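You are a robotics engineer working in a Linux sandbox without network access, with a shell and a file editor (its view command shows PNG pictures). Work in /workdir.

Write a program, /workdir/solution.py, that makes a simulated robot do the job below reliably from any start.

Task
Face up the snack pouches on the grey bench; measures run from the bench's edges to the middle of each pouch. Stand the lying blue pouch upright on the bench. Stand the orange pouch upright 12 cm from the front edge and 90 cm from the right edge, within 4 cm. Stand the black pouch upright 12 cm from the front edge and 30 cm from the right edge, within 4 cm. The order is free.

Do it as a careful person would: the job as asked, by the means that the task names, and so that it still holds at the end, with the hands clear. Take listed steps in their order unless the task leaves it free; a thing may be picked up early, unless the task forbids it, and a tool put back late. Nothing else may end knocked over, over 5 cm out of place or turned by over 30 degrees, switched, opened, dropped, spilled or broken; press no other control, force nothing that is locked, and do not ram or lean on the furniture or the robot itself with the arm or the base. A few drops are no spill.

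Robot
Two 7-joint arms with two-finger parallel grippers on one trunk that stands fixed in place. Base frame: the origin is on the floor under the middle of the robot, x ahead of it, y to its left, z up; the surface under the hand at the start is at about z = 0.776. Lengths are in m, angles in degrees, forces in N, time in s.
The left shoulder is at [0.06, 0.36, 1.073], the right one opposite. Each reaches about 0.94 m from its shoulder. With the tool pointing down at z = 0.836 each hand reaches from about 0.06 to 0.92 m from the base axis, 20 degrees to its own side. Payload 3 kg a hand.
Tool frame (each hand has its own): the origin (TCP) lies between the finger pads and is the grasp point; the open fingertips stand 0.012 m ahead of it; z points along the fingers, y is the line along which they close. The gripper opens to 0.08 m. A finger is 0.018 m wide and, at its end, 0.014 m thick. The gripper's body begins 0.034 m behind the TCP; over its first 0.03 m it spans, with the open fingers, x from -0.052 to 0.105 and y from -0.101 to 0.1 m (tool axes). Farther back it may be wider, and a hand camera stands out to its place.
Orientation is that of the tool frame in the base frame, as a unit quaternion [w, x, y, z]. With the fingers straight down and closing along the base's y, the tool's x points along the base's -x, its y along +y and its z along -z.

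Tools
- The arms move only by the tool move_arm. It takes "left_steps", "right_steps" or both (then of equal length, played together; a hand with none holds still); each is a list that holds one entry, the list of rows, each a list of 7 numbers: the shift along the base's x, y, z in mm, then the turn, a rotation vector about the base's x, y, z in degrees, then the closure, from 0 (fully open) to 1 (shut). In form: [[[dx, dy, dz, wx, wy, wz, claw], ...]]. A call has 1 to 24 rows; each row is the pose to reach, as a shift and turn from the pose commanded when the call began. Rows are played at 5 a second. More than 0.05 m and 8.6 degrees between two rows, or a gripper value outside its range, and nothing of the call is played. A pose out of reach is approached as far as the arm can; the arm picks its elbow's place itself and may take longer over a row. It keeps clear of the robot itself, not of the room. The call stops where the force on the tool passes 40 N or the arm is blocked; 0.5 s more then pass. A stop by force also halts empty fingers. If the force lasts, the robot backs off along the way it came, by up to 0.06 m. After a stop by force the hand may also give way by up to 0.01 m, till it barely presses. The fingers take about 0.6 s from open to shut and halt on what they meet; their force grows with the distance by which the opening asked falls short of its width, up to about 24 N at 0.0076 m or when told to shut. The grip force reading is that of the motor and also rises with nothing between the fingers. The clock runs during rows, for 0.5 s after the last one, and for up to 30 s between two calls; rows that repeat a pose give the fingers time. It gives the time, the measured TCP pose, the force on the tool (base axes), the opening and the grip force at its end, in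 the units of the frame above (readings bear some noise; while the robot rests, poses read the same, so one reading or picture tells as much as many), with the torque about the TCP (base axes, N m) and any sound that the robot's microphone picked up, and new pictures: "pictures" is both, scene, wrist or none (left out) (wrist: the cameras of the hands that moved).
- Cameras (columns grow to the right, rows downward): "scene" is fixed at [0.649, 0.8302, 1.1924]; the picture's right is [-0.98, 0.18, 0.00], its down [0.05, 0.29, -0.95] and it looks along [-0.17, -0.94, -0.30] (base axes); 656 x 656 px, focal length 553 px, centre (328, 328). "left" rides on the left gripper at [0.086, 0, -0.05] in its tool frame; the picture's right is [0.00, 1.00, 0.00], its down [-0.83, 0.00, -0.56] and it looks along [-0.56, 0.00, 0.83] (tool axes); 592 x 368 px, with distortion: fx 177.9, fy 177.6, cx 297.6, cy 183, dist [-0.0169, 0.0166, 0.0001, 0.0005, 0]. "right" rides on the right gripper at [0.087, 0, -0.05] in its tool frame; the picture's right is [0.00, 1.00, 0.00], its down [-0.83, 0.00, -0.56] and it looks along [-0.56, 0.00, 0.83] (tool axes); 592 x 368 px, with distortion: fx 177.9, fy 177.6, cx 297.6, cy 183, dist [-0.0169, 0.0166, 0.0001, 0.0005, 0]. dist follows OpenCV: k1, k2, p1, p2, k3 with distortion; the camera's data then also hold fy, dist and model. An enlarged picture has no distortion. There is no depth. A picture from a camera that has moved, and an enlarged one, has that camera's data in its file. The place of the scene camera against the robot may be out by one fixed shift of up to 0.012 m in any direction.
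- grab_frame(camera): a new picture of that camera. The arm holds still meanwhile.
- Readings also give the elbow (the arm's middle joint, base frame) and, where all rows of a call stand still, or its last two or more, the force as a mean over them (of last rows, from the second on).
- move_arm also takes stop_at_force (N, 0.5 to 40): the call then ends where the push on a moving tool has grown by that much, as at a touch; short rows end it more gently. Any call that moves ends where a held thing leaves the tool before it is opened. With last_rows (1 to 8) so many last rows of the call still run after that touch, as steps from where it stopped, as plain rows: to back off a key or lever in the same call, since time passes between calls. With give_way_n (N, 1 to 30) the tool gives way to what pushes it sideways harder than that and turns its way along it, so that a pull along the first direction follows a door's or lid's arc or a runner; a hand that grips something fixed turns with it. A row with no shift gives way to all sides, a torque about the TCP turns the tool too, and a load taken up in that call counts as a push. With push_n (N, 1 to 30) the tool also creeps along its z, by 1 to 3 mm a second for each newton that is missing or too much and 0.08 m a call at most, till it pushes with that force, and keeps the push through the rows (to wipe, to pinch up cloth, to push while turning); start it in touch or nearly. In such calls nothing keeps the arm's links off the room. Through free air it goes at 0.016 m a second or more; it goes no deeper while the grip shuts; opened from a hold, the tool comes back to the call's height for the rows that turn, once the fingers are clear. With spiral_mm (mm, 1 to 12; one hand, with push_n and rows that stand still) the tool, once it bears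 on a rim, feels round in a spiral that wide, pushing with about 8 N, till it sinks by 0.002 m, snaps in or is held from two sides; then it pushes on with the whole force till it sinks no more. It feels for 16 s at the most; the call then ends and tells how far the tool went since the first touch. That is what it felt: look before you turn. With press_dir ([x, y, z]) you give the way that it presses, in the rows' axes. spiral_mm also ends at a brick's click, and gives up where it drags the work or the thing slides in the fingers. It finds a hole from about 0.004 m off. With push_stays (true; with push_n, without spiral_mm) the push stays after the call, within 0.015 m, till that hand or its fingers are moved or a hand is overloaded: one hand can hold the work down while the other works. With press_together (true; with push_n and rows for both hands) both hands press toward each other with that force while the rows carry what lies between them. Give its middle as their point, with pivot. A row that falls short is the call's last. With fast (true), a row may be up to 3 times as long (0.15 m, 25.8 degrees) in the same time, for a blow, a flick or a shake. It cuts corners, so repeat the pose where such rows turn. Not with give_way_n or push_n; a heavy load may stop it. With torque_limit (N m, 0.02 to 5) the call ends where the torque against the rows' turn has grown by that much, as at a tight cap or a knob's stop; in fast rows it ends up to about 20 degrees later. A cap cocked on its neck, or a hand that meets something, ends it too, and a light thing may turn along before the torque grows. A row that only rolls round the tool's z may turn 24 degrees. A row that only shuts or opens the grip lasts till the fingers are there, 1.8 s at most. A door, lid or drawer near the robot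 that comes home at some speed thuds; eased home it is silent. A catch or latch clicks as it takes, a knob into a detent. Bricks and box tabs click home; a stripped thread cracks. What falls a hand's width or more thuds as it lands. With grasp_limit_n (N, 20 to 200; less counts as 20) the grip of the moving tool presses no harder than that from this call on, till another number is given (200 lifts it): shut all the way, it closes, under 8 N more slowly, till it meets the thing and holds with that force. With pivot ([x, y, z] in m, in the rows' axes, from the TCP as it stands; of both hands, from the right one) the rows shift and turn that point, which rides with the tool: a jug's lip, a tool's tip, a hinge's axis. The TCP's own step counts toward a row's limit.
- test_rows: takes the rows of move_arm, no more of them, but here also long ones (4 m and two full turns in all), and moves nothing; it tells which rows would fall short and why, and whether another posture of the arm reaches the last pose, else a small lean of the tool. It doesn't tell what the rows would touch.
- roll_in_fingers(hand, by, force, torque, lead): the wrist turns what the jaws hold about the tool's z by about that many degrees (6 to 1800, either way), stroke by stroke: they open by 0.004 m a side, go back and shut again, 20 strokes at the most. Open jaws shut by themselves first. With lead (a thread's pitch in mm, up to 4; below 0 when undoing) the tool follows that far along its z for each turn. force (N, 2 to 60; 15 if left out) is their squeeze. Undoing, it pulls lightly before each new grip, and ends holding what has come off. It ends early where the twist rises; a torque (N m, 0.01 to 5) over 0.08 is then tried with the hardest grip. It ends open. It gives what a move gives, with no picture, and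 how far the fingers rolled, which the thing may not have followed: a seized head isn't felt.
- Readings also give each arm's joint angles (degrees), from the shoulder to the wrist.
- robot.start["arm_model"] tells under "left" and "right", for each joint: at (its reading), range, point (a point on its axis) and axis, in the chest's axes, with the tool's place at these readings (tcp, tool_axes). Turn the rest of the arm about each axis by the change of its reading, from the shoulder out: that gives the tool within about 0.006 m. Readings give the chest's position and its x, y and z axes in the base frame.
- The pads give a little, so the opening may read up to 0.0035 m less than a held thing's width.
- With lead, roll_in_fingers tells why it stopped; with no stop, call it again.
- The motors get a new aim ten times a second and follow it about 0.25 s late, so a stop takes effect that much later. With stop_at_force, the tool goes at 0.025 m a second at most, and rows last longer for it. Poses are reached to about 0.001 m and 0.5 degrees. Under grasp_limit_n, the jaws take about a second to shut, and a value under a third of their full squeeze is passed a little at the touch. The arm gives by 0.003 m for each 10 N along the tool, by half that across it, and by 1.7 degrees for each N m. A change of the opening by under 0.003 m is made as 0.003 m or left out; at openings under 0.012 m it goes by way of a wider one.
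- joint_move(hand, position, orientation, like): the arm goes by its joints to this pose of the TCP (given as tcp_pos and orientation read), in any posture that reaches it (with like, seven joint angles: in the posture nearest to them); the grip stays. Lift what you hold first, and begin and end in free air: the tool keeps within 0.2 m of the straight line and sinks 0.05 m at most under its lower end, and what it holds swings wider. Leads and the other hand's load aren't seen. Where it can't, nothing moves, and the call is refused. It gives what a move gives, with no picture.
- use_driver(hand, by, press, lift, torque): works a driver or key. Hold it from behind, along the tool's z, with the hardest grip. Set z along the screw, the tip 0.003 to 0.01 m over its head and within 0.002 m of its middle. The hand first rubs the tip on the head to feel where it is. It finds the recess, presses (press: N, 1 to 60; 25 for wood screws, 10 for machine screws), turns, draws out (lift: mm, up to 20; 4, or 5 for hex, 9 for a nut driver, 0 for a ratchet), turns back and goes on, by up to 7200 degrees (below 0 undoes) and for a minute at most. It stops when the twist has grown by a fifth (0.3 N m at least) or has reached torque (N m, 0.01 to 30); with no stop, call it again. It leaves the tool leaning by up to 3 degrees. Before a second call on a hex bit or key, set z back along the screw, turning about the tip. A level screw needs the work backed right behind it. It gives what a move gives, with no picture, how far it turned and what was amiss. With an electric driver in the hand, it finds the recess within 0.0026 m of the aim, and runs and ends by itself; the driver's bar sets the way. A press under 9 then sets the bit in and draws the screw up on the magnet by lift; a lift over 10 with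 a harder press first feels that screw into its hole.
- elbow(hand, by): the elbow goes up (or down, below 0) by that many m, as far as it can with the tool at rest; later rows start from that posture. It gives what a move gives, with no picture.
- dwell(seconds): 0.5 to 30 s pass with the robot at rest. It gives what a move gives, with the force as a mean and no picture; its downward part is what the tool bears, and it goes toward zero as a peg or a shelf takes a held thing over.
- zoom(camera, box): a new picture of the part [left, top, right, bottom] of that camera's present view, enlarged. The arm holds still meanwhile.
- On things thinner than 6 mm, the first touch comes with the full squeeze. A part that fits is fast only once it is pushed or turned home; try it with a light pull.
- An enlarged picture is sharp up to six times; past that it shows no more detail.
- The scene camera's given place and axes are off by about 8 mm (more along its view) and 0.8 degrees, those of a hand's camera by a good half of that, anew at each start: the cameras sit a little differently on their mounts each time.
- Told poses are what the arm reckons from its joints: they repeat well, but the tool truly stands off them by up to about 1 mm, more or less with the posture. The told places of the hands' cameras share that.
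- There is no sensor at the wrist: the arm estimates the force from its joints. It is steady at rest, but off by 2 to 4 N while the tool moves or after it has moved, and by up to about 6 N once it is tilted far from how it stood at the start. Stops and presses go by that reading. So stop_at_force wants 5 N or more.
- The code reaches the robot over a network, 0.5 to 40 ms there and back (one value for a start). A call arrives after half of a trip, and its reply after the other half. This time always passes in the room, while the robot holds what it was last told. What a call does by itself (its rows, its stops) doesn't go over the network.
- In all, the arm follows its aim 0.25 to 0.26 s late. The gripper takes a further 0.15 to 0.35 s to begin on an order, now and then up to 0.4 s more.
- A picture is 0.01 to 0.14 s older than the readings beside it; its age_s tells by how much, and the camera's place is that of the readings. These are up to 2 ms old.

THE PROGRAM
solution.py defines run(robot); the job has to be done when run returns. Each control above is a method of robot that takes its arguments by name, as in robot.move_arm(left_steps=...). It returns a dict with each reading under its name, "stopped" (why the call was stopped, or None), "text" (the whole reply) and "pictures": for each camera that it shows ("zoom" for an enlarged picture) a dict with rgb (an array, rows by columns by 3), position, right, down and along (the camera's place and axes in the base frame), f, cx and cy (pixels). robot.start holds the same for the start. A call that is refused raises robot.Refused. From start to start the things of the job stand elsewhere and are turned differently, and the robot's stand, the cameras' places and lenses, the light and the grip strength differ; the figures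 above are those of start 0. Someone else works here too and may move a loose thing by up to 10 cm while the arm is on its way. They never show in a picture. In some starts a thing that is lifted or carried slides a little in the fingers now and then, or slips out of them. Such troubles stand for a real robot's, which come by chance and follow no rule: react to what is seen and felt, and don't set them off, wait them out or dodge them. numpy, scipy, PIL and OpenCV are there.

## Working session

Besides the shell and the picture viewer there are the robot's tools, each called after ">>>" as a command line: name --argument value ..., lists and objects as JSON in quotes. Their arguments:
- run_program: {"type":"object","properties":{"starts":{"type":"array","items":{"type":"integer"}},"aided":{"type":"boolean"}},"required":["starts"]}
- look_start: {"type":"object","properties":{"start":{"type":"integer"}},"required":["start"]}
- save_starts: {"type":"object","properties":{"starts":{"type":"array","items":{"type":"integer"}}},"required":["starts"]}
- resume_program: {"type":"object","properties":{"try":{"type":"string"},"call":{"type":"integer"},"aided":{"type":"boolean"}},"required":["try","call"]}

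Start 0 reads:
t: 0.0
left_tcp_pos: [0.4869, 0.2644, 1.0608]
left_orientation: [0.0, 0.0, 1.0, 0.0]
left_ft_force: [0.0, 0.0, 0.0]
left_moment: [0.0, 0.0, 0.0]
left_width: 0.0799
left_grip_force: 0.0
left_joint angles: [5.1, -18.4, 7.2, 139.9, 2.7, 58.5, 10.5]
left_elbow: [0.037, 0.3522, 1.399]
right_tcp_pos: [0.5831, -0.2879, 1.1422]
right_orientation: [0.0, 0.0, 1.0, 0.0]
right_ft_force: [0.0, 0.0, 0.0]
right_moment: [0.0, 0.0, 0.0]
right_width: 0.0799
right_grip_force: 0.1
right_joint angles: [5.4, -5.8, 2.4, 114.7, 0.2, 71.1, 7.7]
right_elbow: [0.1089, -0.352, 1.396]
chest position: [-0.0, 0.0003, 1.0729]
chest axes: [[1.0, -0.0002, 0.0], [0.0002, 1.0, 0.0], [0.0, 0.0, 1.0]]
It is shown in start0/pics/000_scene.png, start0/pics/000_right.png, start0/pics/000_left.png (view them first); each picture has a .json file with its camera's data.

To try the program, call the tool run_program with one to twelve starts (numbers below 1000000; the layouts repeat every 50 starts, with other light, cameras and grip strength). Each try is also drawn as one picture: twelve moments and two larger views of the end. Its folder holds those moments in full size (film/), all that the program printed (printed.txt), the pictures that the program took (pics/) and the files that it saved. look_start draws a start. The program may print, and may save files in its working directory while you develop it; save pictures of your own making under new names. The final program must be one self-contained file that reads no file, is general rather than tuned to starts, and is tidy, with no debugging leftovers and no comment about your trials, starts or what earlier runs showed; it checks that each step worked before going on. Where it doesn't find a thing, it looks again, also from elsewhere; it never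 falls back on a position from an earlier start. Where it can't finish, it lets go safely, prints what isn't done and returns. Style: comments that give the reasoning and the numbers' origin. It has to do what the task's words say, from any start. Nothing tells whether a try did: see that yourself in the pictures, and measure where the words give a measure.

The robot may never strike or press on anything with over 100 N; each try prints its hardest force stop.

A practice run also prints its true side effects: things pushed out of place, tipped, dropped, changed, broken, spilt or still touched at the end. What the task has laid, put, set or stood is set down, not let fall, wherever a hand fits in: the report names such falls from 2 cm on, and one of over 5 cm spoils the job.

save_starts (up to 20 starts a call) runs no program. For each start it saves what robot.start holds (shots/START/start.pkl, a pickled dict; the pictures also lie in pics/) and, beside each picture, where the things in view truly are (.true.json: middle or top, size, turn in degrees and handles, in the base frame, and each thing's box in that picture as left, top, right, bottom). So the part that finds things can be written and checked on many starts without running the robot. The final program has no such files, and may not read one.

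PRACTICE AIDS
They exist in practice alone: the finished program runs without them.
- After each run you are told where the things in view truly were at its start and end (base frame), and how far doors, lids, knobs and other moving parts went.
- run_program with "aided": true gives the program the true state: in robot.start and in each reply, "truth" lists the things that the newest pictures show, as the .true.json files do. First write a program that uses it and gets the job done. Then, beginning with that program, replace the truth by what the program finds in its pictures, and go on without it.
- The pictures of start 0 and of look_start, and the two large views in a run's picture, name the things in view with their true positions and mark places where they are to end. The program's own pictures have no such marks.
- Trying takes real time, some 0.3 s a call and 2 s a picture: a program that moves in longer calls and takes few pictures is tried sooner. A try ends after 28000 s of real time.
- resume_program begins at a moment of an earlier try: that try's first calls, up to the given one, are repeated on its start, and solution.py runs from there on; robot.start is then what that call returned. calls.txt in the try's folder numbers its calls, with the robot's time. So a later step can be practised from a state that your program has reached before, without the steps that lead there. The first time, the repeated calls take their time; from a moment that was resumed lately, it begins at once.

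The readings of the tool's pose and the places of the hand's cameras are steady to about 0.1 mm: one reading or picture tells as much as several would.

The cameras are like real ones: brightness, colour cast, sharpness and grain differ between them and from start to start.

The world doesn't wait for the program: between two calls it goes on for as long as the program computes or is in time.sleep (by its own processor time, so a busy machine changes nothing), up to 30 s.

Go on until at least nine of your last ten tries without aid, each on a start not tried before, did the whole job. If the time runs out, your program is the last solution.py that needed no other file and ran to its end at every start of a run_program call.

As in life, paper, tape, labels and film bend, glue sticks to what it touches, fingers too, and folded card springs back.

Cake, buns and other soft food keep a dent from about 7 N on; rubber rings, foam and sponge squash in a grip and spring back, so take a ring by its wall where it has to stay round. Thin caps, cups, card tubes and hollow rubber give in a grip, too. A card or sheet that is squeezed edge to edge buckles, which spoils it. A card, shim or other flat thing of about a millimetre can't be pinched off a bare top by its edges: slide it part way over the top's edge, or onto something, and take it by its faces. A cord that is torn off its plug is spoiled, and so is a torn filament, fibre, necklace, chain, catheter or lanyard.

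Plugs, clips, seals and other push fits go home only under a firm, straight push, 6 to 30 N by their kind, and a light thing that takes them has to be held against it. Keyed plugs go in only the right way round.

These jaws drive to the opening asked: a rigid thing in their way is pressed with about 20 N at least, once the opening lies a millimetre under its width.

```bash
cd /workdir; ls -laR . | head -50; cat start0/pics/*.json; nproc; free -g; python3 -c "import cv2, scipy, numpy; print(cv2.__version__, scipy.__version__, numpy.__version__)"; pip list 2>/dev/null
```

```text
.:
total 16
drwxr-xr-x  4 agent agent 4096 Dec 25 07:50 .
drwxr-xr-x 22 root  root  4096 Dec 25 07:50 ..
drwxr-xr-x  2 agent agent 4096 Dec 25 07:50 pics
drwxr-xr-x  3 agent agent 4096 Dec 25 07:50 start0

./pics:
total 8
drwxr-xr-x 2 agent agent 4096 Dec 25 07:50 .
drwxr-xr-x 4 agent agent 4096 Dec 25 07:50 ..

./start0:
total 12
drwxr-xr-x 3 agent agent 4096 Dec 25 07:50 .
drwxr-xr-x 4 agent agent 4096 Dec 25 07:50 ..
drwxr-xr-x 2 agent agent 4096 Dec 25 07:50 pics

./start0/pics:
total 1100
drwxr-xr-x 2 agent agent   4096 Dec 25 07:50 .
drwxr-xr-x 3 agent agent   4096 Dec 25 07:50 ..
-rw-r--r-- 1 agent agent    272 Jan  1  1970 000_left.json
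-rw-r--r-- 1 agent agent 295561 Jan  1  1970 000_left.png
-rw-r--r-- 1 agent agent    275 Jan  1  1970 000_right.json
-rw-r--r-- 1 agent agent 269462 Jan  1  1970 000_right.png
-rw-r--r-- 1 agent agent    197 Jan  1  1970 000_scene.json
-rw-r--r-- 1 agent agent 533120 Jan  1  1970 000_scene.png
{"position": [0.4007, 0.2652, 1.1106], "right": [-0.001, 1.0, -0.0006], "down": [0.827, 0.0011, 0.5622], "along": [0.5622, 0.0001, -0.8271], "f": 177.9, "cx": 297.6, "cy": 183.0, "fy": 177.6, "dist": [-0.0169, 0.0166, 0.0001, 0.0005, 0], "model": "radial", "age_s": 0.023}{"position": [0.4976, -0.2869, 1.1925], "right": [-0.001, 1.0, -0.0007], "down": [0.8267, 0.0012, 0.5626], "along": [0.5626, -0.0001, -0.8267], "f": 177.9, "cx": 297.6, "cy": 183.0, "fy": 177.6, "dist": [-0.0169, 0.0166, 0.0001, 0.0005, 0], "model": "radial", "age_s": 0.035}{"position": [0.649, 0.8302, 1.1924], "right": [-0.9834, 0.1813, 0.0], "down": [0.0539, 0.2926, -0.9547], "along": [-0.1731, -0.9389, -0.2975], "f": 552.6, "cx": 328.0, "cy": 328.0, "age_s": 0.028}2
               total        used        free      shared  buff/cache   available
Mem:               3           0           3           0           0           3
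Swap:              0           0           0
4.12.0 1.16.1 2.3.5
```

View /workdir/start0/pics/000_scene.png

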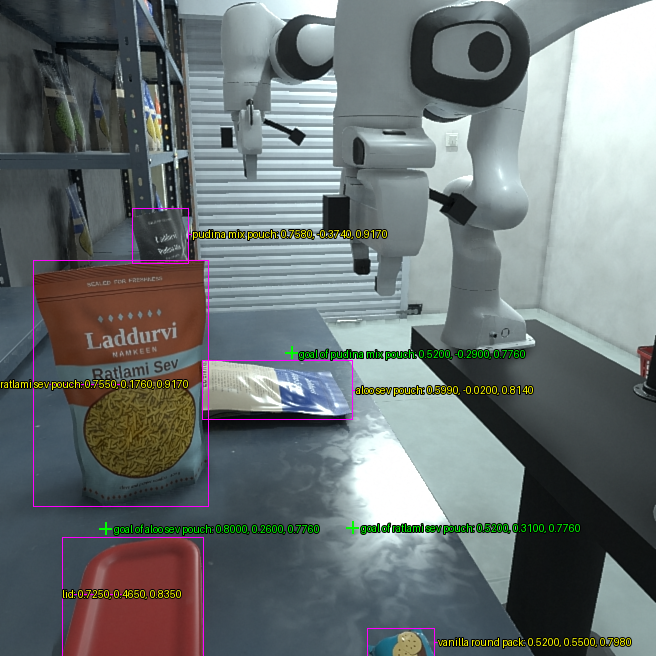

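View /workdir/start0/pics/000_left.png

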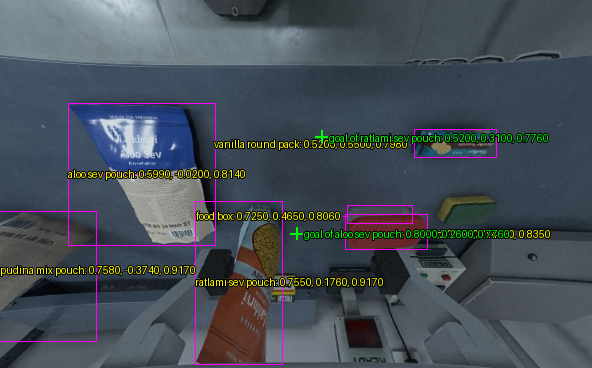

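View /workdir/start0/pics/000_right.png

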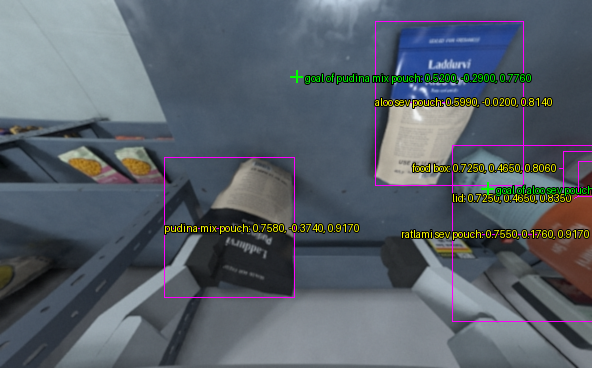

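>>> save_starts --starts '[0,1,2,3,4,5,6,7,8,9,10,11,12,13,14,15,16,17,18,19]'

```text
shots/0: start.pkl, pics/000_scene.true.json, pics/000_right.true.json, pics/000_left.true.json
shots/1: start.pkl, pics/000_scene.true.json, pics/000_right.true.json, pics/000_left.true.json
shots/2: start.pkl, pics/000_scene.true.json, pics/000_right.true.json, pics/000_left.true.json
shots/3: start.pkl, pics/000_scene.true.json, pics/000_right.true.json, pics/000_left.true.json
shots/4: start.pkl, pics/000_scene.true.json, pics/000_right.true.json, pics/000_left.true.json
shots/5: start.pkl, pics/000_scene.true.json, pics/000_right.true.json, pics/000_left.true.json
shots/6: start.pkl, pics/000_scene.true.json, pics/000_right.true.json, pics/000_left.true.json
shots/7: start.pkl, pics/000_scene.true.json, pics/000_right.true.json, pics/000_left.true.json
shots/8: start.pkl, pics/000_scene.true.json, pics/000_right.true.json, pics/000_left.true.json
shots/9: start.pkl, pics/000_scene.true.json, pics/000_right.true.json, pics/000_left.true.json
shots/10: start.pkl, pics/000_scene.true.json, pics/000_right.true.json, pics/000_left.true.json
shots/11: start.pkl, pics/000_scene.true.json, pics/000_right.true.json, pics/000_left.true.json
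shots/12: start.pkl, pics/000_scene.true.json, pics/000_right.true.json, pics/000_left.true.json
shots/13: start.pkl, pics/000_scene.true.json, pics/000_right.true.json, pics/000_left.true.json
shots/14: start.pkl, pics/000_scene.true.json, pics/000_right.true.json, pics/000_left.true.json
shots/15: start.pkl, pics/000_scene.true.json, pics/000_right.true.json, pics/000_left.true.json
shots/16: start.pkl, pics/000_scene.true.json, pics/000_right.true.json, pics/000_left.true.json
shots/17: start.pkl, pics/000_scene.true.json, pics/000_right.true.json, pics/000_left.true.json
shots/18: start.pkl, pics/000_scene.true.json, pics/000_right.true.json, pics/000_left.true.json
shots/19: start.pkl, pics/000_scene.true.json, pics/000_right.true.json, pics/000_left.true.json
```

>>> look_start --start 1

```text
t: 0.0
left_tcp_pos: [0.535, 0.2539, 1.1479]
left_orientation: [0.0, 0.0, 1.0, 0.0]
left_ft_force: [0.0, 0.0, 0.0]
left_moment: [0.0, 0.0, 0.0]
left_width: 0.08
left_grip_force: 0.1
left_joint angles: [7.0, -13.2, 5.2, 121.8, 1.2, 71.4, 11.6]
left_elbow: [0.067, 0.352, 1.399]
right_tcp_pos: [0.5442, -0.2457, 1.059]
right_orientation: [0.0, 0.0, 1.0, 0.0]
right_ft_force: [0.0, 0.0, 0.0]
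right_moment: [0.0, 0.0, 0.0]
right_width: 0.08
right_grip_force: 0.0
right_joint angles: [7.7, -7.7, 5.4, 129.3, 0.9, 58.4, 12.6]
right_elbow: [0.0979, -0.3468, 1.3969]
chest position: [-0.0, 0.0001, 1.0731]
chest axes: [[1.0, 0.0, 0.0], [0.0, 1.0, 0.0], [0.0, 0.0, 1.0]]
pictures: runs/002_start1/pics/000_scene.png, runs/002_start1/pics/000_right.png, runs/002_start1/pics/000_left.png
```

```bash
cd /workdir; ls shots/0 shots/0/pics; cat shots/0/pics/000_scene.true.json; echo; cat shots/0/pics/000_left.true.json; echo; python3 -c "
import pickle
s=pickle.load(open('shots/0/start.pkl','rb'))
for k,v in s.items():
    if k=='pictures':
        for c,p in v.items(): print(c,{a:(b if a!='rgb' else b.shape) for a,b in p.items()})
    else: print(k,repr(v))
"
```

```text
shots/0:
pics
start.pkl

shots/0/pics:
000_left.json
000_left.png
000_left.true.json
000_right.json
000_right.png
000_right.true.json
000_scene.json
000_scene.png
000_scene.true.json
{"time_s": 0.0, "things": [{"name": "aloo sev pouch", "centre": [0.599, -0.02, 0.814], "size": [0.185, 0.076, 0.283], "yaw": -90.0, "tilt": 90, "foot_top_z": [0.776, 0.852], "box": [202, 360, 352, 419]}, {"name": "filling bench", "top": [0.8, 0.26, 0.776], "size": [1.68, 0.78], "yaw": -90.0}, {"name": "ratlami sev pouch", "centre": [0.755, 0.176, 0.917], "size": [0.185, 0.08, 0.283], "yaw": -165.0, "tilt": 0, "foot_top_z": [0.776, 1.059], "box": [33, 260, 208, 506]}, {"name": "pudina mix pouch", "centre": [0.758, -0.374, 0.917], "size": [0.185, 0.078, 0.282], "yaw": 61.0, "tilt": 0, "foot_top_z": [0.776, 1.058], "box": [132, 208, 188, 263]}, {"name": "lid", "centre": [0.725, 0.465, 0.835], "size": [0.17, 0.098, 0.017], "yaw": -88.0, "tilt": 0, "foot_top_z": [0.827, 0.844], "box": [62, 537, 203, 656]}, {"name": "vanilla round pack",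 "centre": [0.52, 0.55, 0.798], "size": [0.135, 0.047, 0.044], "yaw": -90.0, "tilt": 0, "foot_top_z": [0.776, 0.82], "box": [367, 628, 434, 656]}, {"name": "food box", "centre": [0.725, 0.465, 0.806], "size": [0.162, 0.09, 0.061], "yaw": -88.0, "tilt": 0, "foot_top_z": [0.776, 0.837]}]}
{"time_s": 0.0, "things": [{"name": "aloo sev pouch", "centre": [0.599, -0.02, 0.814], "size": [0.185, 0.076, 0.283], "yaw": -90.0, "tilt": 90, "foot_top_z": [0.776, 0.852], "box": [68, 103, 215, 245]}, {"name": "filling bench", "top": [0.8, 0.26, 0.776], "size": [1.68, 0.78], "yaw": -90.0}, {"name": "ratlami sev pouch", "centre": [0.755, 0.176, 0.917], "size": [0.185, 0.08, 0.283], "yaw": -165.0, "tilt": 0, "foot_top_z": [0.776, 1.059], "box": [195, 201, 282, 364]}, {"name": "pudina mix pouch", "centre": [0.758, -0.374, 0.917], "size": [0.185, 0.078, 0.282], "yaw": 61.0, "tilt": 0, "foot_top_z": [0.776, 1.058], "box": [-38, 211, 96, 341]}, {"name": "lid", "centre": [0.725, 0.465, 0.835], "size": [0.17, 0.098, 0.017], "yaw": -88.0, "tilt": 0, "foot_top_z": [0.827, 0.844], "box": [345, 214, 427, 249]}, {"name": "vanilla round pack", "centre": [0.52, 0.55, 0.798], "size": [0.135, 0.047, 0.044], "yaw": -90.0, "tilt": 0, "foot_top_z": [0.776, 0.82], "box": [414, 129, 496, 157]}, {"name": "food box", "centre": [0.725, 0.465, 0.806], "size": [0.162, 0.09, 0.061], "yaw": -88.0, "tilt": 0, "foot_top_z": [0.776, 0.837], "box": [347, 205, 412, 223]}]}
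stopped None
text 't: 0.0\nleft_tcp_pos: [0.4869, 0.2644, 1.0608]\nleft_orientation: [0.0, 0.0, 1.0, 0.0]\nleft_ft_force: [0.0, 0.0, 0.0]\nleft_moment: [0.0, 0.0, 0.0]\nleft_width: 0.0799\nleft_grip_force: 0.0\nleft_joint angles: [5.1, -18.4, 7.2, 139.9, 2.7, 58.5, 10.5]\nleft_elbow: [0.037, 0.3522, 1.399]\nright_tcp_pos: [0.5831, -0.2879, 1.1422]\nright_orientation: [0.0, 0.0, 1.0, 0.0]\nright_ft_force: [0.0, 0.0, 0.0]\nright_moment: [0.0, 0.0, 0.0]\nright_width: 0.0799\nright_grip_force: 0.1\nright_joint angles: [5.4, -5.8, 2.4, 114.7, 0.2, 71.1, 7.7]\nright_elbow: [0.1089, -0.352, 1.396]\nchest position: [-0.0, 0.0003, 1.0729]\nchest axes: [[1.0, -0.0002, 0.0], [0.0002, 1.0, 0.0], [0.0, 0.0, 1.0]]'
t 0.0
left_tcp_pos [0.4869, 0.2644, 1.0608]
left_orientation [0.0, 0.0, 1.0, 0.0]
left_ft_force [0.0, 0.0, 0.0]
left_moment [0.0, 0.0, 0.0]
left_width 0.0799
left_grip_force 0.0
left_joint angles [5.1, -18.4, 7.2, 139.9, 2.7, 58.5, 10.5]
left_elbow [0.037, 0.3522, 1.399]
right_tcp_pos [0.5831, -0.2879, 1.1422]
right_orientation [0.0, 0.0, 1.0, 0.0]
right_ft_force [0.0, 0.0, 0.0]
right_moment [0.0, 0.0, 0.0]
right_width 0.0799
right_grip_force 0.1
right_joint angles [5.4, -5.8, 2.4, 114.7, 0.2, 71.1, 7.7]
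right_elbow [0.1089, -0.352, 1.396]
chest position [-0.0, 0.0003, 1.0729]
chest axes [[1.0, -0.0002, 0.0], [0.0002, 1.0, 0.0], [0.0, 0.0, 1.0]]
scene {'position': array([0.649 , 0.8302, 1.1924]), 'right': array([-0.9834,  0.1813,  0.    ]), 'down': array([ 0.0539,  0.2926, -0.9547]), 'along': array([-0.1731, -0.9389, -0.2975]), 'f': 552.6, 'cx': 328.0, 'cy': 328.0, 'age_s': 0.028, 'rgb': (656, 656, 3)}
right {'position': array([ 0.4976, -0.2869,  1.1925]), 'right': array([-1.e-03,  1.e+00, -7.e-04]), 'down': array([0.8267, 0.0012, 0.5626]), 'along': array([ 5.626e-01, -1.000e-04, -8.267e-01]), 'f': 177.9, 'cx': 297.6, 'cy': 183.0, 'fy': 177.6, 'dist': array([-0.0169,  0.0166,  0.0001,  0.0005,  0.    ]), 'model': 'radial', 'age_s': 0.035, 'rgb': (368, 592, 3)}
left {'position': array([0.4007, 0.2652, 1.1106]), 'right': array([-1.e-03,  1.e+00, -6.e-04]), 'down': array([0.827 , 0.0011, 0.5622]), 'along': array([ 5.622e-01,  1.000e-04, -8.271e-01]), 'f': 177.9, 'cx': 297.6, 'cy': 183.0, 'fy': 177.6, 'dist': array([-0.0169,  0.0166,  0.0001,  0.0005,  0.    ]), 'model': 'radial', 'age_s': 0.023, 'rgb': (368, 592, 3)}
arm_model {'left': {'at': [5.06, -18.44, 7.19, 139.88, 2.67, 58.47, 10.48], 'range': [[-164.0, 164.0], [-99.0, 99.0], [-164.0, 164.0], [6.0, 174.0], [-164.0, 164.0], [-33.0, 179.0], [-209.0, 119.0]], 'point': [[0.06, 0.36, 0.0], [0.06, 0.36, 0.0], [-0.0396, 0.3688, 0.2998], [0.0369, 0.3517, 0.3257], [0.4003, 0.2805, 0.195], [0.4003, 0.2805, 0.195], [0.4868, 0.2644, 0.0879]], 'axis': [[0.0, 0.0, -1.0], [0.0882, 0.9961, 0.0], [0.3151, -0.0279, -0.9487], [0.2058, 0.9778, 0.0396], [-0.8379, 0.1552, 0.5233], [0.1821, 0.9833, 0.0], [0.0004, 0.0, 1.0]], 'slides': [False, False, False, False, False, False, False], 'tcp': [0.4868, 0.2644, -0.0121], 'tool_axes': [[-1.0,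 0.0003, 0.0004], [0.0003, 1.0, 0.0], [-0.0004, 0.0, -1.0]]}, 'right': {'at': [5.41, -5.82, 2.37, 114.74, 0.24, 71.06, 7.71], 'range': [[-164.0, 164.0], [-99.0, 99.0], [-164.0, 164.0], [6.0, 174.0], [-164.0, 164.0], [-33.0, 179.0], [-209.0, 119.0]], 'point': [[0.06, -0.36, 0.0], [0.06, -0.36, 0.0], [0.0281, -0.363, 0.3144], [0.1094, -0.3519, 0.3227], [0.4958, -0.2994, 0.2763], [0.4958, -0.2994, 0.2763], [0.5831, -0.2876, 0.1693]], 'axis': [[0.0, 0.0, 1.0], [-0.0943, 0.9955, 0.0], [-0.101, -0.0096, 0.9948], [-0.1352, 0.9908, -0.0042], [0.9375, 0.1265, -0.3242], [-0.1338, 0.991, -0.0003], [0.0004, -0.0002, -1.0]], 'slides': [False, False, False, False, False, False, False], 'tcp': [0.5831, -0.2876, 0.0693], 'tool_axes': [[-1.0, 0.0003, -0.0004], [0.0003, 1.0, -0.0002], [0.0004, -0.0002, -1.0]]}}
```

>>> save_starts --starts '[20,21,22,23,24,25,26,27,28,29]'

```text
shots/20: start.pkl, pics/000_scene.true.json, pics/000_right.true.json, pics/000_left.true.json
shots/21: start.pkl, pics/000_scene.true.json, pics/000_right.true.json, pics/000_left.true.json
shots/22: start.pkl, pics/000_scene.true.json, pics/000_right.true.json, pics/000_left.true.json
shots/23: start.pkl, pics/000_scene.true.json, pics/000_right.true.json, pics/000_left.true.json
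shots/24: start.pkl, pics/000_scene.true.json, pics/000_right.true.json, pics/000_left.true.json
shots/25: start.pkl, pics/000_scene.true.json, pics/000_right.true.json, pics/000_left.true.json
shots/26: start.pkl, pics/000_scene.true.json, pics/000_right.true.json, pics/000_left.true.json
shots/27: start.pkl, pics/000_scene.true.json, pics/000_right.true.json, pics/000_left.true.json
shots/28: start.pkl, pics/000_scene.true.json, pics/000_right.true.json, pics/000_left.true.json
shots/29: start.pkl, pics/000_scene.true.json, pics/000_right.true.json, pics/000_left.true.json
```

View /workdir/runs/002_start1/pics/000_scene.png

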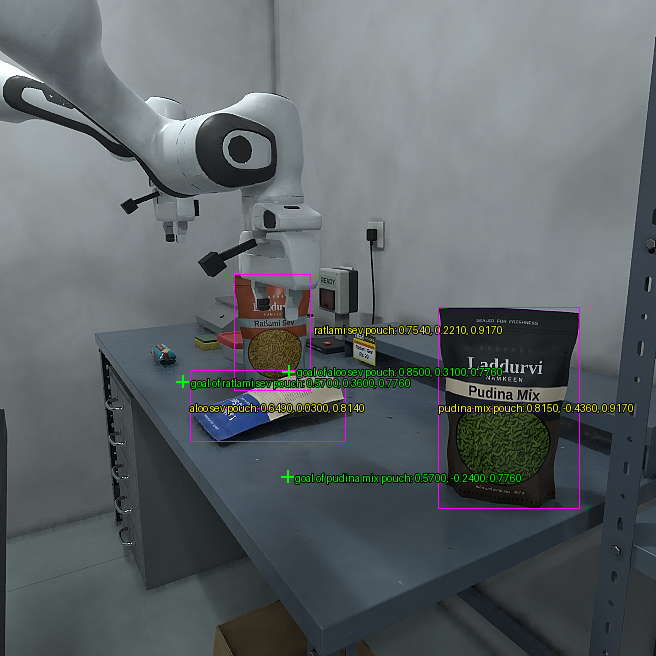

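```bash
cd /workdir; mkdir -p dev; cat > dev/tab.py <<'E'
import json,pickle,glob,os,numpy as np
for s in sorted(int(x) for x in os.listdir('shots')):
    T={}
    for c in('scene','left','right'):
        for t in json.load(open(f'shots/{s}/pics/000_{c}.true.json'))['things']: T[t['name']]=t
    st=pickle.load(open(f'shots/{s}/start.pkl','rb'))
    p=st['pictures']['scene']
    print('==',s,'cam',p['position'],'f',p['f'],p['rgb'].shape,st['pictures']['left']['rgb'].shape,st['pictures']['left']['f'],'L',st['left_tcp_pos'],'R',st['right_tcp_pos'],st['chest position'])
    for n,t in T.items():
        if 'pouch' in n or 'bench' in n: print('    ',n,t.get('centre',t.get('top')),t['size'],t['yaw'],t.get('tilt'))
    print('    ',[(n,t.get('centre',t.get('top'))[:2]) for n,t in T.items() if not('pouch' in n or 'bench' in n)])
E
python3 dev/tab.py
cat > dev/sheet.py <<'E'
import cv2,numpy as np
for k in range(3):
    ims=[cv2.resize(cv2.imread(f'shots/{s}/pics/000_scene.png'),(400,400),interpolation=cv2.INTER_AREA) for s in range(k*10,k*10+10)]
    cv2.imwrite(f'dev/sheet{k}.png',np.vstack([np.hstack(ims[:5]),np.hstack(ims[5:])]))
E
python3 dev/sheet.py
```

```text
== 0 cam [0.649  0.8302 1.1924] f 552.6 (656, 656, 3) (368, 592, 3) 177.9 L [0.4869, 0.2644, 1.0608] R [0.5831, -0.2879, 1.1422] [-0.0, 0.0003, 1.0729]
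     aloo sev pouch [0.599, -0.02, 0.814] [0.185, 0.076, 0.283] -90.0 90
     filling bench [0.8, 0.26, 0.776] [1.68, 0.78] -90.0 None
     ratlami sev pouch [0.755, 0.176, 0.917] [0.185, 0.08, 0.283] -165.0 0
     pudina mix pouch [0.758, -0.374, 0.917] [0.185, 0.078, 0.282] 61.0 0
     [('lid', [0.725, 0.465]), ('vanilla round pack', [0.52, 0.55]), ('food box', [0.725, 0.465])]
== 1 cam [ 0.2229 -0.956   1.1863] f 528.6 (656, 656, 3) (368, 592, 3) 177.9 L [0.535, 0.2539, 1.1479] R [0.5442, -0.2457, 1.059] [-0.0, 0.0001, 1.0731]
     aloo sev pouch [0.649, 0.03, 0.814] [0.185, 0.076, 0.283] -90.0 90
     filling bench [0.85, 0.31, 0.776] [1.68, 0.78] -90.0 None
     ratlami sev pouch [0.754, 0.221, 0.917] [0.185, 0.08, 0.283] -19.0 0
     pudina mix pouch [0.815, -0.436, 0.917] [0.185, 0.078, 0.282] -47.0 0
     []
== 2 cam [0.4245 0.616  1.6957] f 660.8 (656, 656, 3) (368, 592, 3) 177.9 L [0.3993, 0.3462, 1.1186] R [0.5959, -0.1396, 1.1537] [-0.0, -0.0, 1.0729]
     aloo sev pouch [0.549, 0.08, 0.814] [0.185, 0.076, 0.283] -90.0 90
     filling bench [0.75, 0.36, 0.776] [1.68, 0.78] -90.0 None
     ratlami sev pouch [0.713, 0.31, 0.917] [0.185, 0.08, 0.283] 178.0 0
     pudina mix pouch [0.727, -0.144, 0.917] [0.185, 0.078, 0.282] 19.0 0
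     [('vanilla round pack', [0.47, 0.65]), ('lid', [0.675, 0.565])]
== 3 cam [-0.069  -0.0101  1.4987] f 336.3 (656, 656, 3) (368, 592, 3) 177.9 L [0.5566, 0.3267, 1.0502] R [0.6157, -0.1292, 1.1025] [0.0001, 0.0, 1.0729]
     aloo sev pouch [0.649, 0.03, 0.814] [0.185, 0.076, 0.283] -90.0 90
     ratlami sev pouch [0.788, 0.256, 0.917] [0.185, 0.08, 0.283] -55.0 0
     pudina mix pouch [0.828, -0.232, 0.917] [0.185, 0.078, 0.282] -131.0 0
     [('lid', [0.775, 0.515]), ('vanilla round pack', [0.57, 0.6]), ('food box', [0.775, 0.515])]
== 4 cam [ 0.4727 -1.2974  1.2877] f 901.2 (656, 656, 3) (368, 592, 3) 177.9 L [0.5257, 0.2501, 1.0608] R [0.5941, -0.1741, 1.0944] [-0.0, -0.0001, 1.0728]
     aloo sev pouch [0.549, 0.03, 0.814] [0.185, 0.076, 0.283] -90.0 90
     filling bench [0.75, 0.31, 0.776] [1.68, 0.78] -90.0 None
     ratlami sev pouch [0.707, 0.305, 0.917] [0.185, 0.08, 0.283] -170.0 0
     pudina mix pouch [0.727, -0.357, 0.917] [0.185, 0.078, 0.282] 53.0 0
     [('lid', [0.675, 0.515]), ('food box', [0.675, 0.515]), ('vanilla round pack', [0.47, 0.6])]
== 5 cam [0.8169 0.5211 1.6847] f 486.3 (656, 656, 3) (368, 592, 3) 177.9 L [0.5313, 0.2133, 1.0743] R [0.5549, -0.1881, 1.0889] [-0.0, -0.0001, 1.073]
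     aloo sev pouch [0.599, -0.02, 0.814] [0.185, 0.076, 0.283] -90.0 90
     filling bench [0.8, 0.26, 0.776] [1.68, 0.78] -90.0 None
     ratlami sev pouch [0.664, 0.248, 0.917] [0.185, 0.08, 0.283] 148.0 0
     pudina mix pouch [0.775, -0.49, 0.917] [0.185, 0.078, 0.282] -18.0 0
     [('lid', [0.725, 0.465]), ('food box', [0.725, 0.465]), ('vanilla round pack', [0.52, 0.55])]
== 6 cam [0.4147 0.8578 1.2076] f 581.8 (656, 656, 3) (368, 592, 3) 177.9 L [0.5744, 0.3246, 1.1069] R [0.6522, -0.1708, 1.1372] [0.0002, -0.0002, 1.0727]
     aloo sev pouch [0.599, 0.03, 0.814] [0.185, 0.076, 0.283] -90.0 90
     filling bench [0.8, 0.31, 0.776] [1.68, 0.78] -90.0 None
     ratlami sev pouch [0.755, 0.234, 0.917] [0.185, 0.08, 0.283] -149.0 0
     pudina mix pouch [0.781, -0.369, 0.917] [0.185, 0.078, 0.282] 144.0 0
     [('lid', [0.725, 0.515]), ('food box', [0.725, 0.515]), ('vanilla round pack', [0.52, 0.6])]
== 7 cam [0.1783 0.9879 1.6592] f 880.1 (656, 656, 3) (368, 592, 3) 177.9 L [0.4733, 0.2182, 1.0925] R [0.6433, -0.1797, 1.113] [0.0, 0.0001, 1.0729]
     aloo sev pouch [0.649, 0.03, 0.814] [0.185, 0.076, 0.283] -90.0 90
     filling bench [0.85, 0.31, 0.776] [1.68, 0.78] -90.0 None
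     ratlami sev pouch [0.713, 0.32, 0.917] [0.185, 0.08, 0.283] 162.0 0
     pudina mix pouch [0.825, -0.381, 0.917] [0.185, 0.078, 0.282] 44.0 0
     []
== 8 cam [0.7267 0.8392 1.231 ] f 535.9 (656, 656, 3) (368, 592, 3) 177.9 L [0.4706, 0.2675, 1.1113] R [0.5859, -0.2068, 1.0844] [0.0001, -0.0001, 1.0729]
     aloo sev pouch [0.549, 0.03, 0.814] [0.185, 0.076, 0.283] -90.0 90
     filling bench [0.75, 0.31, 0.776] [1.68, 0.78] -90.0 None
     ratlami sev pouch [0.725, 0.265, 0.917] [0.185, 0.08, 0.283] 172.0 0
     pudina mix pouch [0.708, -0.386, 0.917] [0.185, 0.078, 0.282] 161.0 0
     [('lid', [0.675, 0.515]), ('food box', [0.675, 0.515])]
== 9 cam [0.5979 0.9445 1.1324] f 587.1 (656, 656, 3) (368, 592, 3) 177.9 L [0.5217, 0.3761, 1.0805] R [0.6455, -0.0994, 1.0976] [-0.0, -0.0001, 1.0731]
     aloo sev pouch [0.649, 0.08, 0.814] [0.185, 0.076, 0.283] -90.0 90
     filling bench [0.85, 0.36, 0.776] [1.68, 0.78] -90.0 None
     ratlami sev pouch [0.755, 0.377, 0.917] [0.185, 0.08, 0.283] -175.0 0
     pudina mix pouch [0.843, -0.354, 0.917] [0.185, 0.078, 0.282] -143.0 0
     [('vanilla round pack', [0.57, 0.65]), ('lid', [0.775, 0.565]), ('food box', [0.775, 0.565])]
== 10 cam [ 0.2036 -0.818   1.2927] f 526.6 (656, 656, 3) (368, 592, 3) 177.9 L [0.4902, 0.3535, 1.0493] R [0.624, -0.1304, 1.063] [0.0, -0.0001, 1.0729]
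     aloo sev pouch [0.599, 0.08, 0.814] [0.185, 0.076, 0.283] -90.0 90
     ratlami sev pouch [0.77, 0.36, 0.917] [0.185, 0.08, 0.283] -62.0 0
     pudina mix pouch [0.776, -0.321, 0.917] [0.185, 0.078, 0.282] -65.0 0
     [('lid', [0.725, 0.565]), ('vanilla round pack', [0.52, 0.65]), ('food box', [0.725, 0.565])]
== 11 cam [0.653  0.8721 1.437 ] f 633.3 (656, 656, 3) (368, 592, 3) 177.9 L [0.5345, 0.3418, 1.1146] R [0.5743, -0.1285, 1.0525] [-0.0001, -0.0001, 1.073]
     aloo sev pouch [0.649, 0.08, 0.814] [0.185, 0.076, 0.283] -90.0 90
     filling bench [0.85, 0.36, 0.776] [1.68, 0.78] -90.0 None
     ratlami sev pouch [0.713, 0.393, 0.917] [0.185, 0.08, 0.283] 169.0 0
     pudina mix pouch [0.836, -0.302, 0.917] [0.185, 0.078, 0.282] 25.0 0
     [('lid', [0.775, 0.565]), ('vanilla round pack', [0.57, 0.65])]
== 12 cam [-0.066  -0.0052  1.5026] f 271.3 (656, 656, 3) (368, 592, 3) 177.9 L [0.5304, 0.3121, 1.145] R [0.5157, -0.1734, 1.1137] [-0.0001, 0.0001, 1.073]
     aloo sev pouch [0.549, 0.08, 0.814] [0.185, 0.076, 0.283] -90.0 90
     ratlami sev pouch [0.682, 0.306, 0.917] [0.185, 0.08, 0.283] 88.0 0
     pudina mix pouch [0.72, -0.399, 0.917] [0.185, 0.078, 0.282] 100.0 0
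     [('lid', [0.675, 0.565])]
== 13 cam [-0.0603 -0.0116  1.5139] f 264.8 (656, 656, 3) (368, 592, 3) 177.9 L [0.4384, 0.2874, 1.0891] R [0.6309, -0.2272, 1.0957] [0.0001, 0.0001, 1.0731]
     aloo sev pouch [0.599, 0.03, 0.814] [0.185, 0.076, 0.283] -90.0 90
     filling bench [0.8, 0.31, 0.776] [1.68, 0.78] -90.0 None
     ratlami sev pouch [0.742, 0.29, 0.917] [0.185, 0.08, 0.283] -130.0 0
     pudina mix pouch [0.763, -0.235, 0.917] [0.185, 0.078, 0.282] 155.0 0
     [('vanilla round pack', [0.52, 0.6]), ('lid', [0.725, 0.515])]
== 14 cam [ 0.7524 -0.7997  1.4458] f 682.9 (656, 656, 3) (368, 592, 3) 177.9 L [0.4816, 0.2342, 1.1058] R [0.5002, -0.2062, 1.09] [-0.0002, 0.0001, 1.0731]
     aloo sev pouch [0.599, -0.02, 0.814] [0.185, 0.076, 0.283] -90.0 90
     filling bench [0.8, 0.26, 0.776] [1.68, 0.78] -90.0 None
     ratlami sev pouch [0.672, 0.233, 0.917] [0.185, 0.08, 0.283] -175.0 0
     pudina mix pouch [0.788, -0.298, 0.917] [0.185, 0.078, 0.282] 36.0 0
     [('lid', [0.725, 0.465]), ('vanilla round pack', [0.52, 0.55])]
== 15 cam [0.4766 0.6712 1.5792] f 584.3 (656, 656, 3) (368, 592, 3) 177.9 L [0.4526, 0.2633, 1.0522] R [0.5424, -0.1948, 1.1033] [0.0001, -0.0001, 1.0731]
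     aloo sev pouch [0.599, 0.03, 0.814] [0.185, 0.076, 0.283] -90.0 90
     ratlami sev pouch [0.779, 0.302, 0.917] [0.185, 0.08, 0.283] -158.0 0
     pudina mix pouch [0.765, -0.23, 0.917] [0.185, 0.078, 0.282] 86.0 0
     [('vanilla round pack', [0.52, 0.6]), ('lid', [0.725, 0.515]), ('food box', [0.725, 0.515])]
== 16 cam [-0.06   -0.0089  1.5142] f 306.6 (656, 656, 3) (368, 592, 3) 177.9 L [0.5983, 0.3395, 1.1425] R [0.5532, -0.2174, 1.1353] [0.0, 0.0, 1.0731]
     aloo sev pouch [0.649, 0.03, 0.814] [0.185, 0.076, 0.283] -90.0 90
     ratlami sev pouch [0.795, 0.316, 0.917] [0.185, 0.08, 0.283] 134.0 0
     pudina mix pouch [0.812, -0.374, 0.917] [0.185, 0.078, 0.282] 60.0 0
     [('lid', [0.775, 0.515]), ('food box', [0.775, 0.515]), ('vanilla round pack', [0.57, 0.6])]
== 17 cam [-0.0068 -0.8399  1.1547] f 586.6 (656, 656, 3) (368, 592, 3) 177.9 L [0.6041, 0.2039, 1.1225] R [0.6427, -0.2217, 1.1433] [-0.0, -0.0, 1.073]
     aloo sev pouch [0.599, -0.02, 0.814] [0.185, 0.076, 0.283] -90.0 90
     filling bench [0.8, 0.26, 0.776] [1.68, 0.78] -90.0 None
     ratlami sev pouch [0.67, 0.255, 0.917] [0.185, 0.08, 0.283] -16.0 0
     pudina mix pouch [0.794, -0.427, 0.917] [0.185, 0.078, 0.282] -41.0 0
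     [('lid', [0.725, 0.465]), ('food box', [0.725, 0.465])]
== 18 cam [-0.0719 -0.0072  1.4941] f 295.3 (656, 656, 3) (368, 592, 3) 177.9 L [0.4966, 0.2725, 1.1411] R [0.6169, -0.2619, 1.1324] [0.0, 0.0002, 1.073]
     aloo sev pouch [0.599, 0.03, 0.814] [0.185, 0.076, 0.283] -90.0 90
     filling bench [0.8, 0.31, 0.776] [1.68, 0.78] -90.0 None
     ratlami sev pouch [0.716, 0.3, 0.917] [0.185, 0.08, 0.283] -146.0 0
     pudina mix pouch [0.763, -0.401, 0.917] [0.185, 0.078, 0.282] -57.0 0
     []
== 19 cam [0.313  0.8824 1.2285] f 643.6 (656, 656, 3) (368, 592, 3) 177.9 L [0.5114, 0.3621, 1.1109] R [0.5501, -0.1804, 1.135] [-0.0001, -0.0002, 1.0731]
     aloo sev pouch [0.549, 0.03, 0.814] [0.185, 0.076, 0.283] -90.0 90
     filling bench [0.75, 0.31, 0.776] [1.68, 0.78] -90.0 None
     ratlami sev pouch [0.632, 0.31, 0.917] [0.185, 0.08, 0.283] 34.0 0
     pudina mix pouch [0.73, -0.242, 0.917] [0.185, 0.078, 0.282] -177.0 0
     [('lid', [0.675, 0.515]), ('food box', [0.675, 0.515]), ('vanilla round pack', [0.47, 0.6])]
== 20 cam [0.5682 0.8711 1.1855] f 560.9 (656, 656, 3) (368, 592, 3) 177.9 L [0.5044, 0.2598, 1.1176] R [0.6096, -0.1704, 1.1076] [-0.0002, 0.0001, 1.073]
     aloo sev pouch [0.549, 0.03, 0.814] [0.185, 0.076, 0.283] -90.0 90
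     filling bench [0.75, 0.31, 0.776] [1.68, 0.78] -90.0 None
     ratlami sev pouch [0.678, 0.197, 0.917] [0.185, 0.08, 0.283] 171.0 0
     pudina mix pouch [0.744, -0.378, 0.917] [0.185, 0.078, 0.282] -110.0 0
     [('lid', [0.675, 0.515]), ('food box', [0.675, 0.515])]
== 21 cam [-0.0616 -0.0071  1.5107] f 282.4 (656, 656, 3) (368, 592, 3) 177.9 L [0.5892, 0.3078, 1.0981] R [0.5518, -0.1674, 1.1334] [0.0002, 0.0001, 1.0732]
     aloo sev pouch [0.649, 0.08, 0.814] [0.185, 0.076, 0.283] -90.0 90
     ratlami sev pouch [0.768, 0.306, 0.917] [0.185, 0.08, 0.283] 20.0 0
     pudina mix pouch [0.815, -0.365, 0.917] [0.185, 0.078, 0.282] -46.0 0
     [('lid', [0.775, 0.565]), ('food box', [0.775, 0.565])]
== 22 cam [0.0753 0.5644 1.5308] f 802.8 (656, 656, 3) (368, 592, 3) 177.9 L [0.4889, 0.2721, 1.1422] R [0.5744, -0.1507, 1.0621] [0.0, 0.0001, 1.073]
     aloo sev pouch [0.599, 0.08, 0.814] [0.185, 0.076, 0.283] -90.0 90
     filling bench [0.8, 0.36, 0.776] [1.68, 0.78] -90.0 None
     ratlami sev pouch [0.676, 0.255, 0.917] [0.185, 0.08, 0.283] -12.0 0
     pudina mix pouch [0.782, -0.169, 0.917] [0.185, 0.078, 0.282] 70.0 0
     []
== 23 cam [-0.0512  0.6086  1.2796] f 810.5 (656, 656, 3) (368, 592, 3) 177.9 L [0.4817, 0.2721, 1.1485] R [0.6385, -0.1705, 1.1544] [-0.0001, -0.0001, 1.073]
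     aloo sev pouch [0.599, 0.03, 0.814] [0.185, 0.076, 0.283] -90.0 90
     filling bench [0.8, 0.31, 0.776] [1.68, 0.78] -90.0 None
     ratlami sev pouch [0.751, 0.215, 0.917] [0.185, 0.08, 0.283] 168.0 0
     pudina mix pouch [0.78, -0.401, 0.917] [0.185, 0.078, 0.282] 70.0 0
     []
== 24 cam [0.3143 0.7933 1.2535] f 606.8 (656, 656, 3) (368, 592, 3) 177.9 L [0.5379, 0.243, 1.1074] R [0.5531, -0.2294, 1.0802] [-0.0001, -0.0, 1.0731]
     aloo sev pouch [0.549, -0.02, 0.814] [0.185, 0.076, 0.283] -90.0 90
     filling bench [0.75, 0.26, 0.776] [1.68, 0.78] -90.0 None
     ratlami sev pouch [0.704, 0.23, 0.917] [0.185, 0.08, 0.283] -163.0 0
     pudina mix pouch [0.731, -0.317, 0.917] [0.185, 0.078, 0.282] 69.0 0
     [('lid', [0.675, 0.465]), ('food box', [0.675, 0.465]), ('vanilla round pack', [0.47, 0.55])]
== 25 cam [ 0.7725 -0.7181  1.5073] f 666.0 (656, 656, 3) (368, 592, 3) 177.9 L [0.5232, 0.3525, 1.1076] R [0.5098, -0.1296, 1.0908] [0.0, -0.0001, 1.073]
     aloo sev pouch [0.599, 0.03, 0.814] [0.185, 0.076, 0.283] -90.0 90
     filling bench [0.8, 0.31, 0.776] [1.68, 0.78] -90.0 None
     ratlami sev pouch [0.681, 0.208, 0.917] [0.185, 0.08, 0.283] -11.0 0
     pudina mix pouch [0.778, -0.276, 0.917] [0.185, 0.078, 0.282] -38.0 0
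     [('lid', [0.725, 0.515]), ('vanilla round pack', [0.52, 0.6]), ('food box', [0.725, 0.515])]
== 26 cam [-0.0582 -0.0034  1.5176] f 297.6 (656, 656, 3) (368, 592, 3) 177.9 L [0.437, 0.3594, 1.0584] R [0.5858, -0.1236, 1.0623] [-0.0, -0.0001, 1.073]
     aloo sev pouch [0.549, 0.08, 0.814] [0.185, 0.076, 0.283] -90.0 90
     filling bench [0.75, 0.36, 0.776] [1.68, 0.78] -90.0 None
     ratlami sev pouch [0.654, 0.352, 0.917] [0.185, 0.08, 0.283] 48.0 0
     pudina mix pouch [0.712, -0.27, 0.917] [0.185, 0.078, 0.282] -137.0 0
     [('lid', [0.675, 0.565]), ('vanilla round pack', [0.47, 0.65]), ('food box', [0.675, 0.565])]
== 27 cam [-0.0932 -1.0273  1.3249] f 901.2 (656, 656, 3) (368, 592, 3) 177.9 L [0.5363, 0.2498, 1.1338] R [0.631, -0.142, 1.1435] [-0.0, -0.0001, 1.0729]
     aloo sev pouch [0.599, 0.03, 0.814] [0.185, 0.076, 0.283] -90.0 90
     ratlami sev pouch [0.758, 0.266, 0.917] [0.185, 0.08, 0.283] 144.0 0
     pudina mix pouch [0.782, -0.299, 0.917] [0.185, 0.078, 0.282] -32.0 0
     [('lid', [0.725, 0.515])]
== 28 cam [ 0.183  -0.9421  1.1821] f 552.1 (656, 656, 3) (368, 592, 3) 177.9 L [0.5105, 0.2782, 1.1174] R [0.5522, -0.154, 1.1192] [-0.0001, 0.0001, 1.073]
     aloo sev pouch [0.599, 0.03, 0.814] [0.185, 0.076, 0.283] -90.0 90
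     filling bench [0.8, 0.31, 0.776] [1.68, 0.78] -90.0 None
     ratlami sev pouch [0.749, 0.236, 0.917] [0.185, 0.08, 0.283] -30.0 0
     pudina mix pouch [0.771, -0.419, 0.917] [0.185, 0.078, 0.282] -87.0 0
     [('lid', [0.725, 0.515])]
== 29 cam [0.8033 0.7291 1.4655] f 558.8 (656, 656, 3) (368, 592, 3) 177.9 L [0.496, 0.2533, 1.1535] R [0.5758, -0.167, 1.1228] [0.0001, 0.0001, 1.0731]
     aloo sev pouch [0.599, -0.02, 0.814] [0.185, 0.076, 0.283] -90.0 90
     filling bench [0.8, 0.26, 0.776] [1.68, 0.78] -90.0 None
     ratlami sev pouch [0.673, 0.31, 0.917] [0.185, 0.08, 0.283] -179.0 0
     pudina mix pouch [0.787, -0.32, 0.917] [0.185, 0.078, 0.282] 166.0 0
     [('lid', [0.725, 0.465])]
```

View /workdir/dev/sheet0.png

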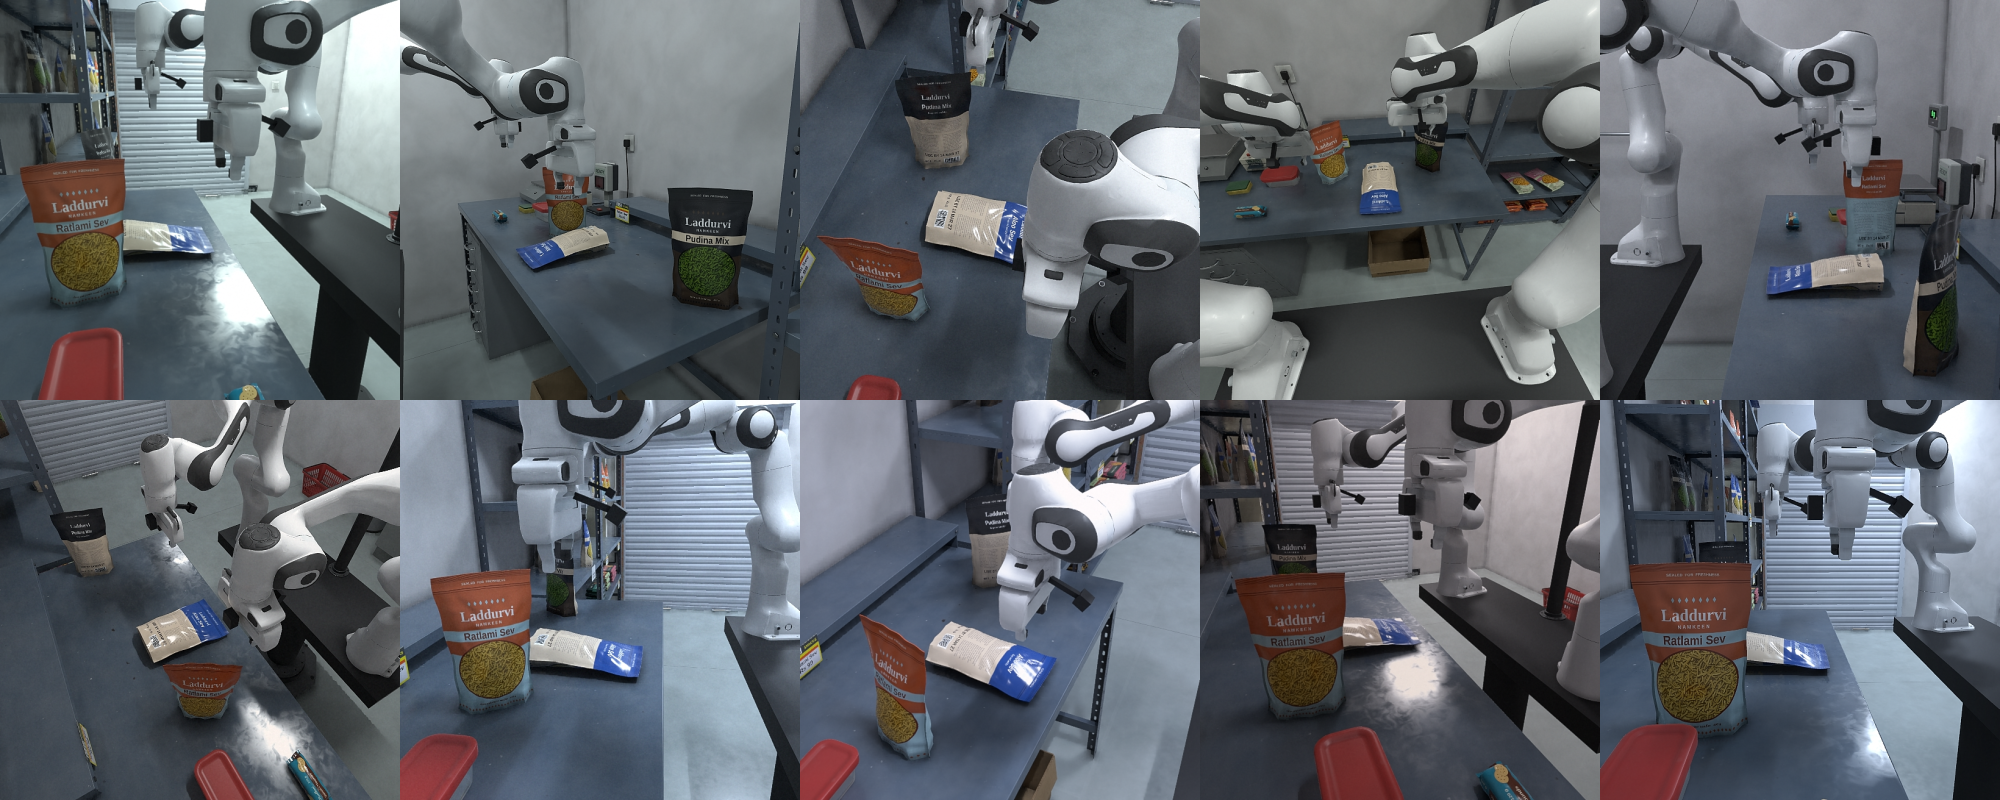

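```bash
cd /workdir; cat > dev/sheet2.py <<'E'
import cv2,numpy as np
rows=[]
for s in range(1,7):
    rows.append(np.hstack([cv2.imread(f'shots/{s}/pics/000_{c}.png')[::-1,::-1] for c in('left','right')]))
cv2.imwrite('dev/w.png',np.hstack([np.vstack(rows[:3]),np.vstack(rows[3:])]))
a=cv2.imread('shots/4/pics/000_scene.png')[380:520,240:500]
b=cv2.imread('shots/1/pics/000_scene.png')[340:480,150:410]
cv2.imwrite('dev/z.png',cv2.resize(np.vstack([a,b]),None,fx=4,fy=4,interpolation=cv2.INTER_CUBIC))
E
python3 dev/sheet2.py
```

```text
(no output)
```

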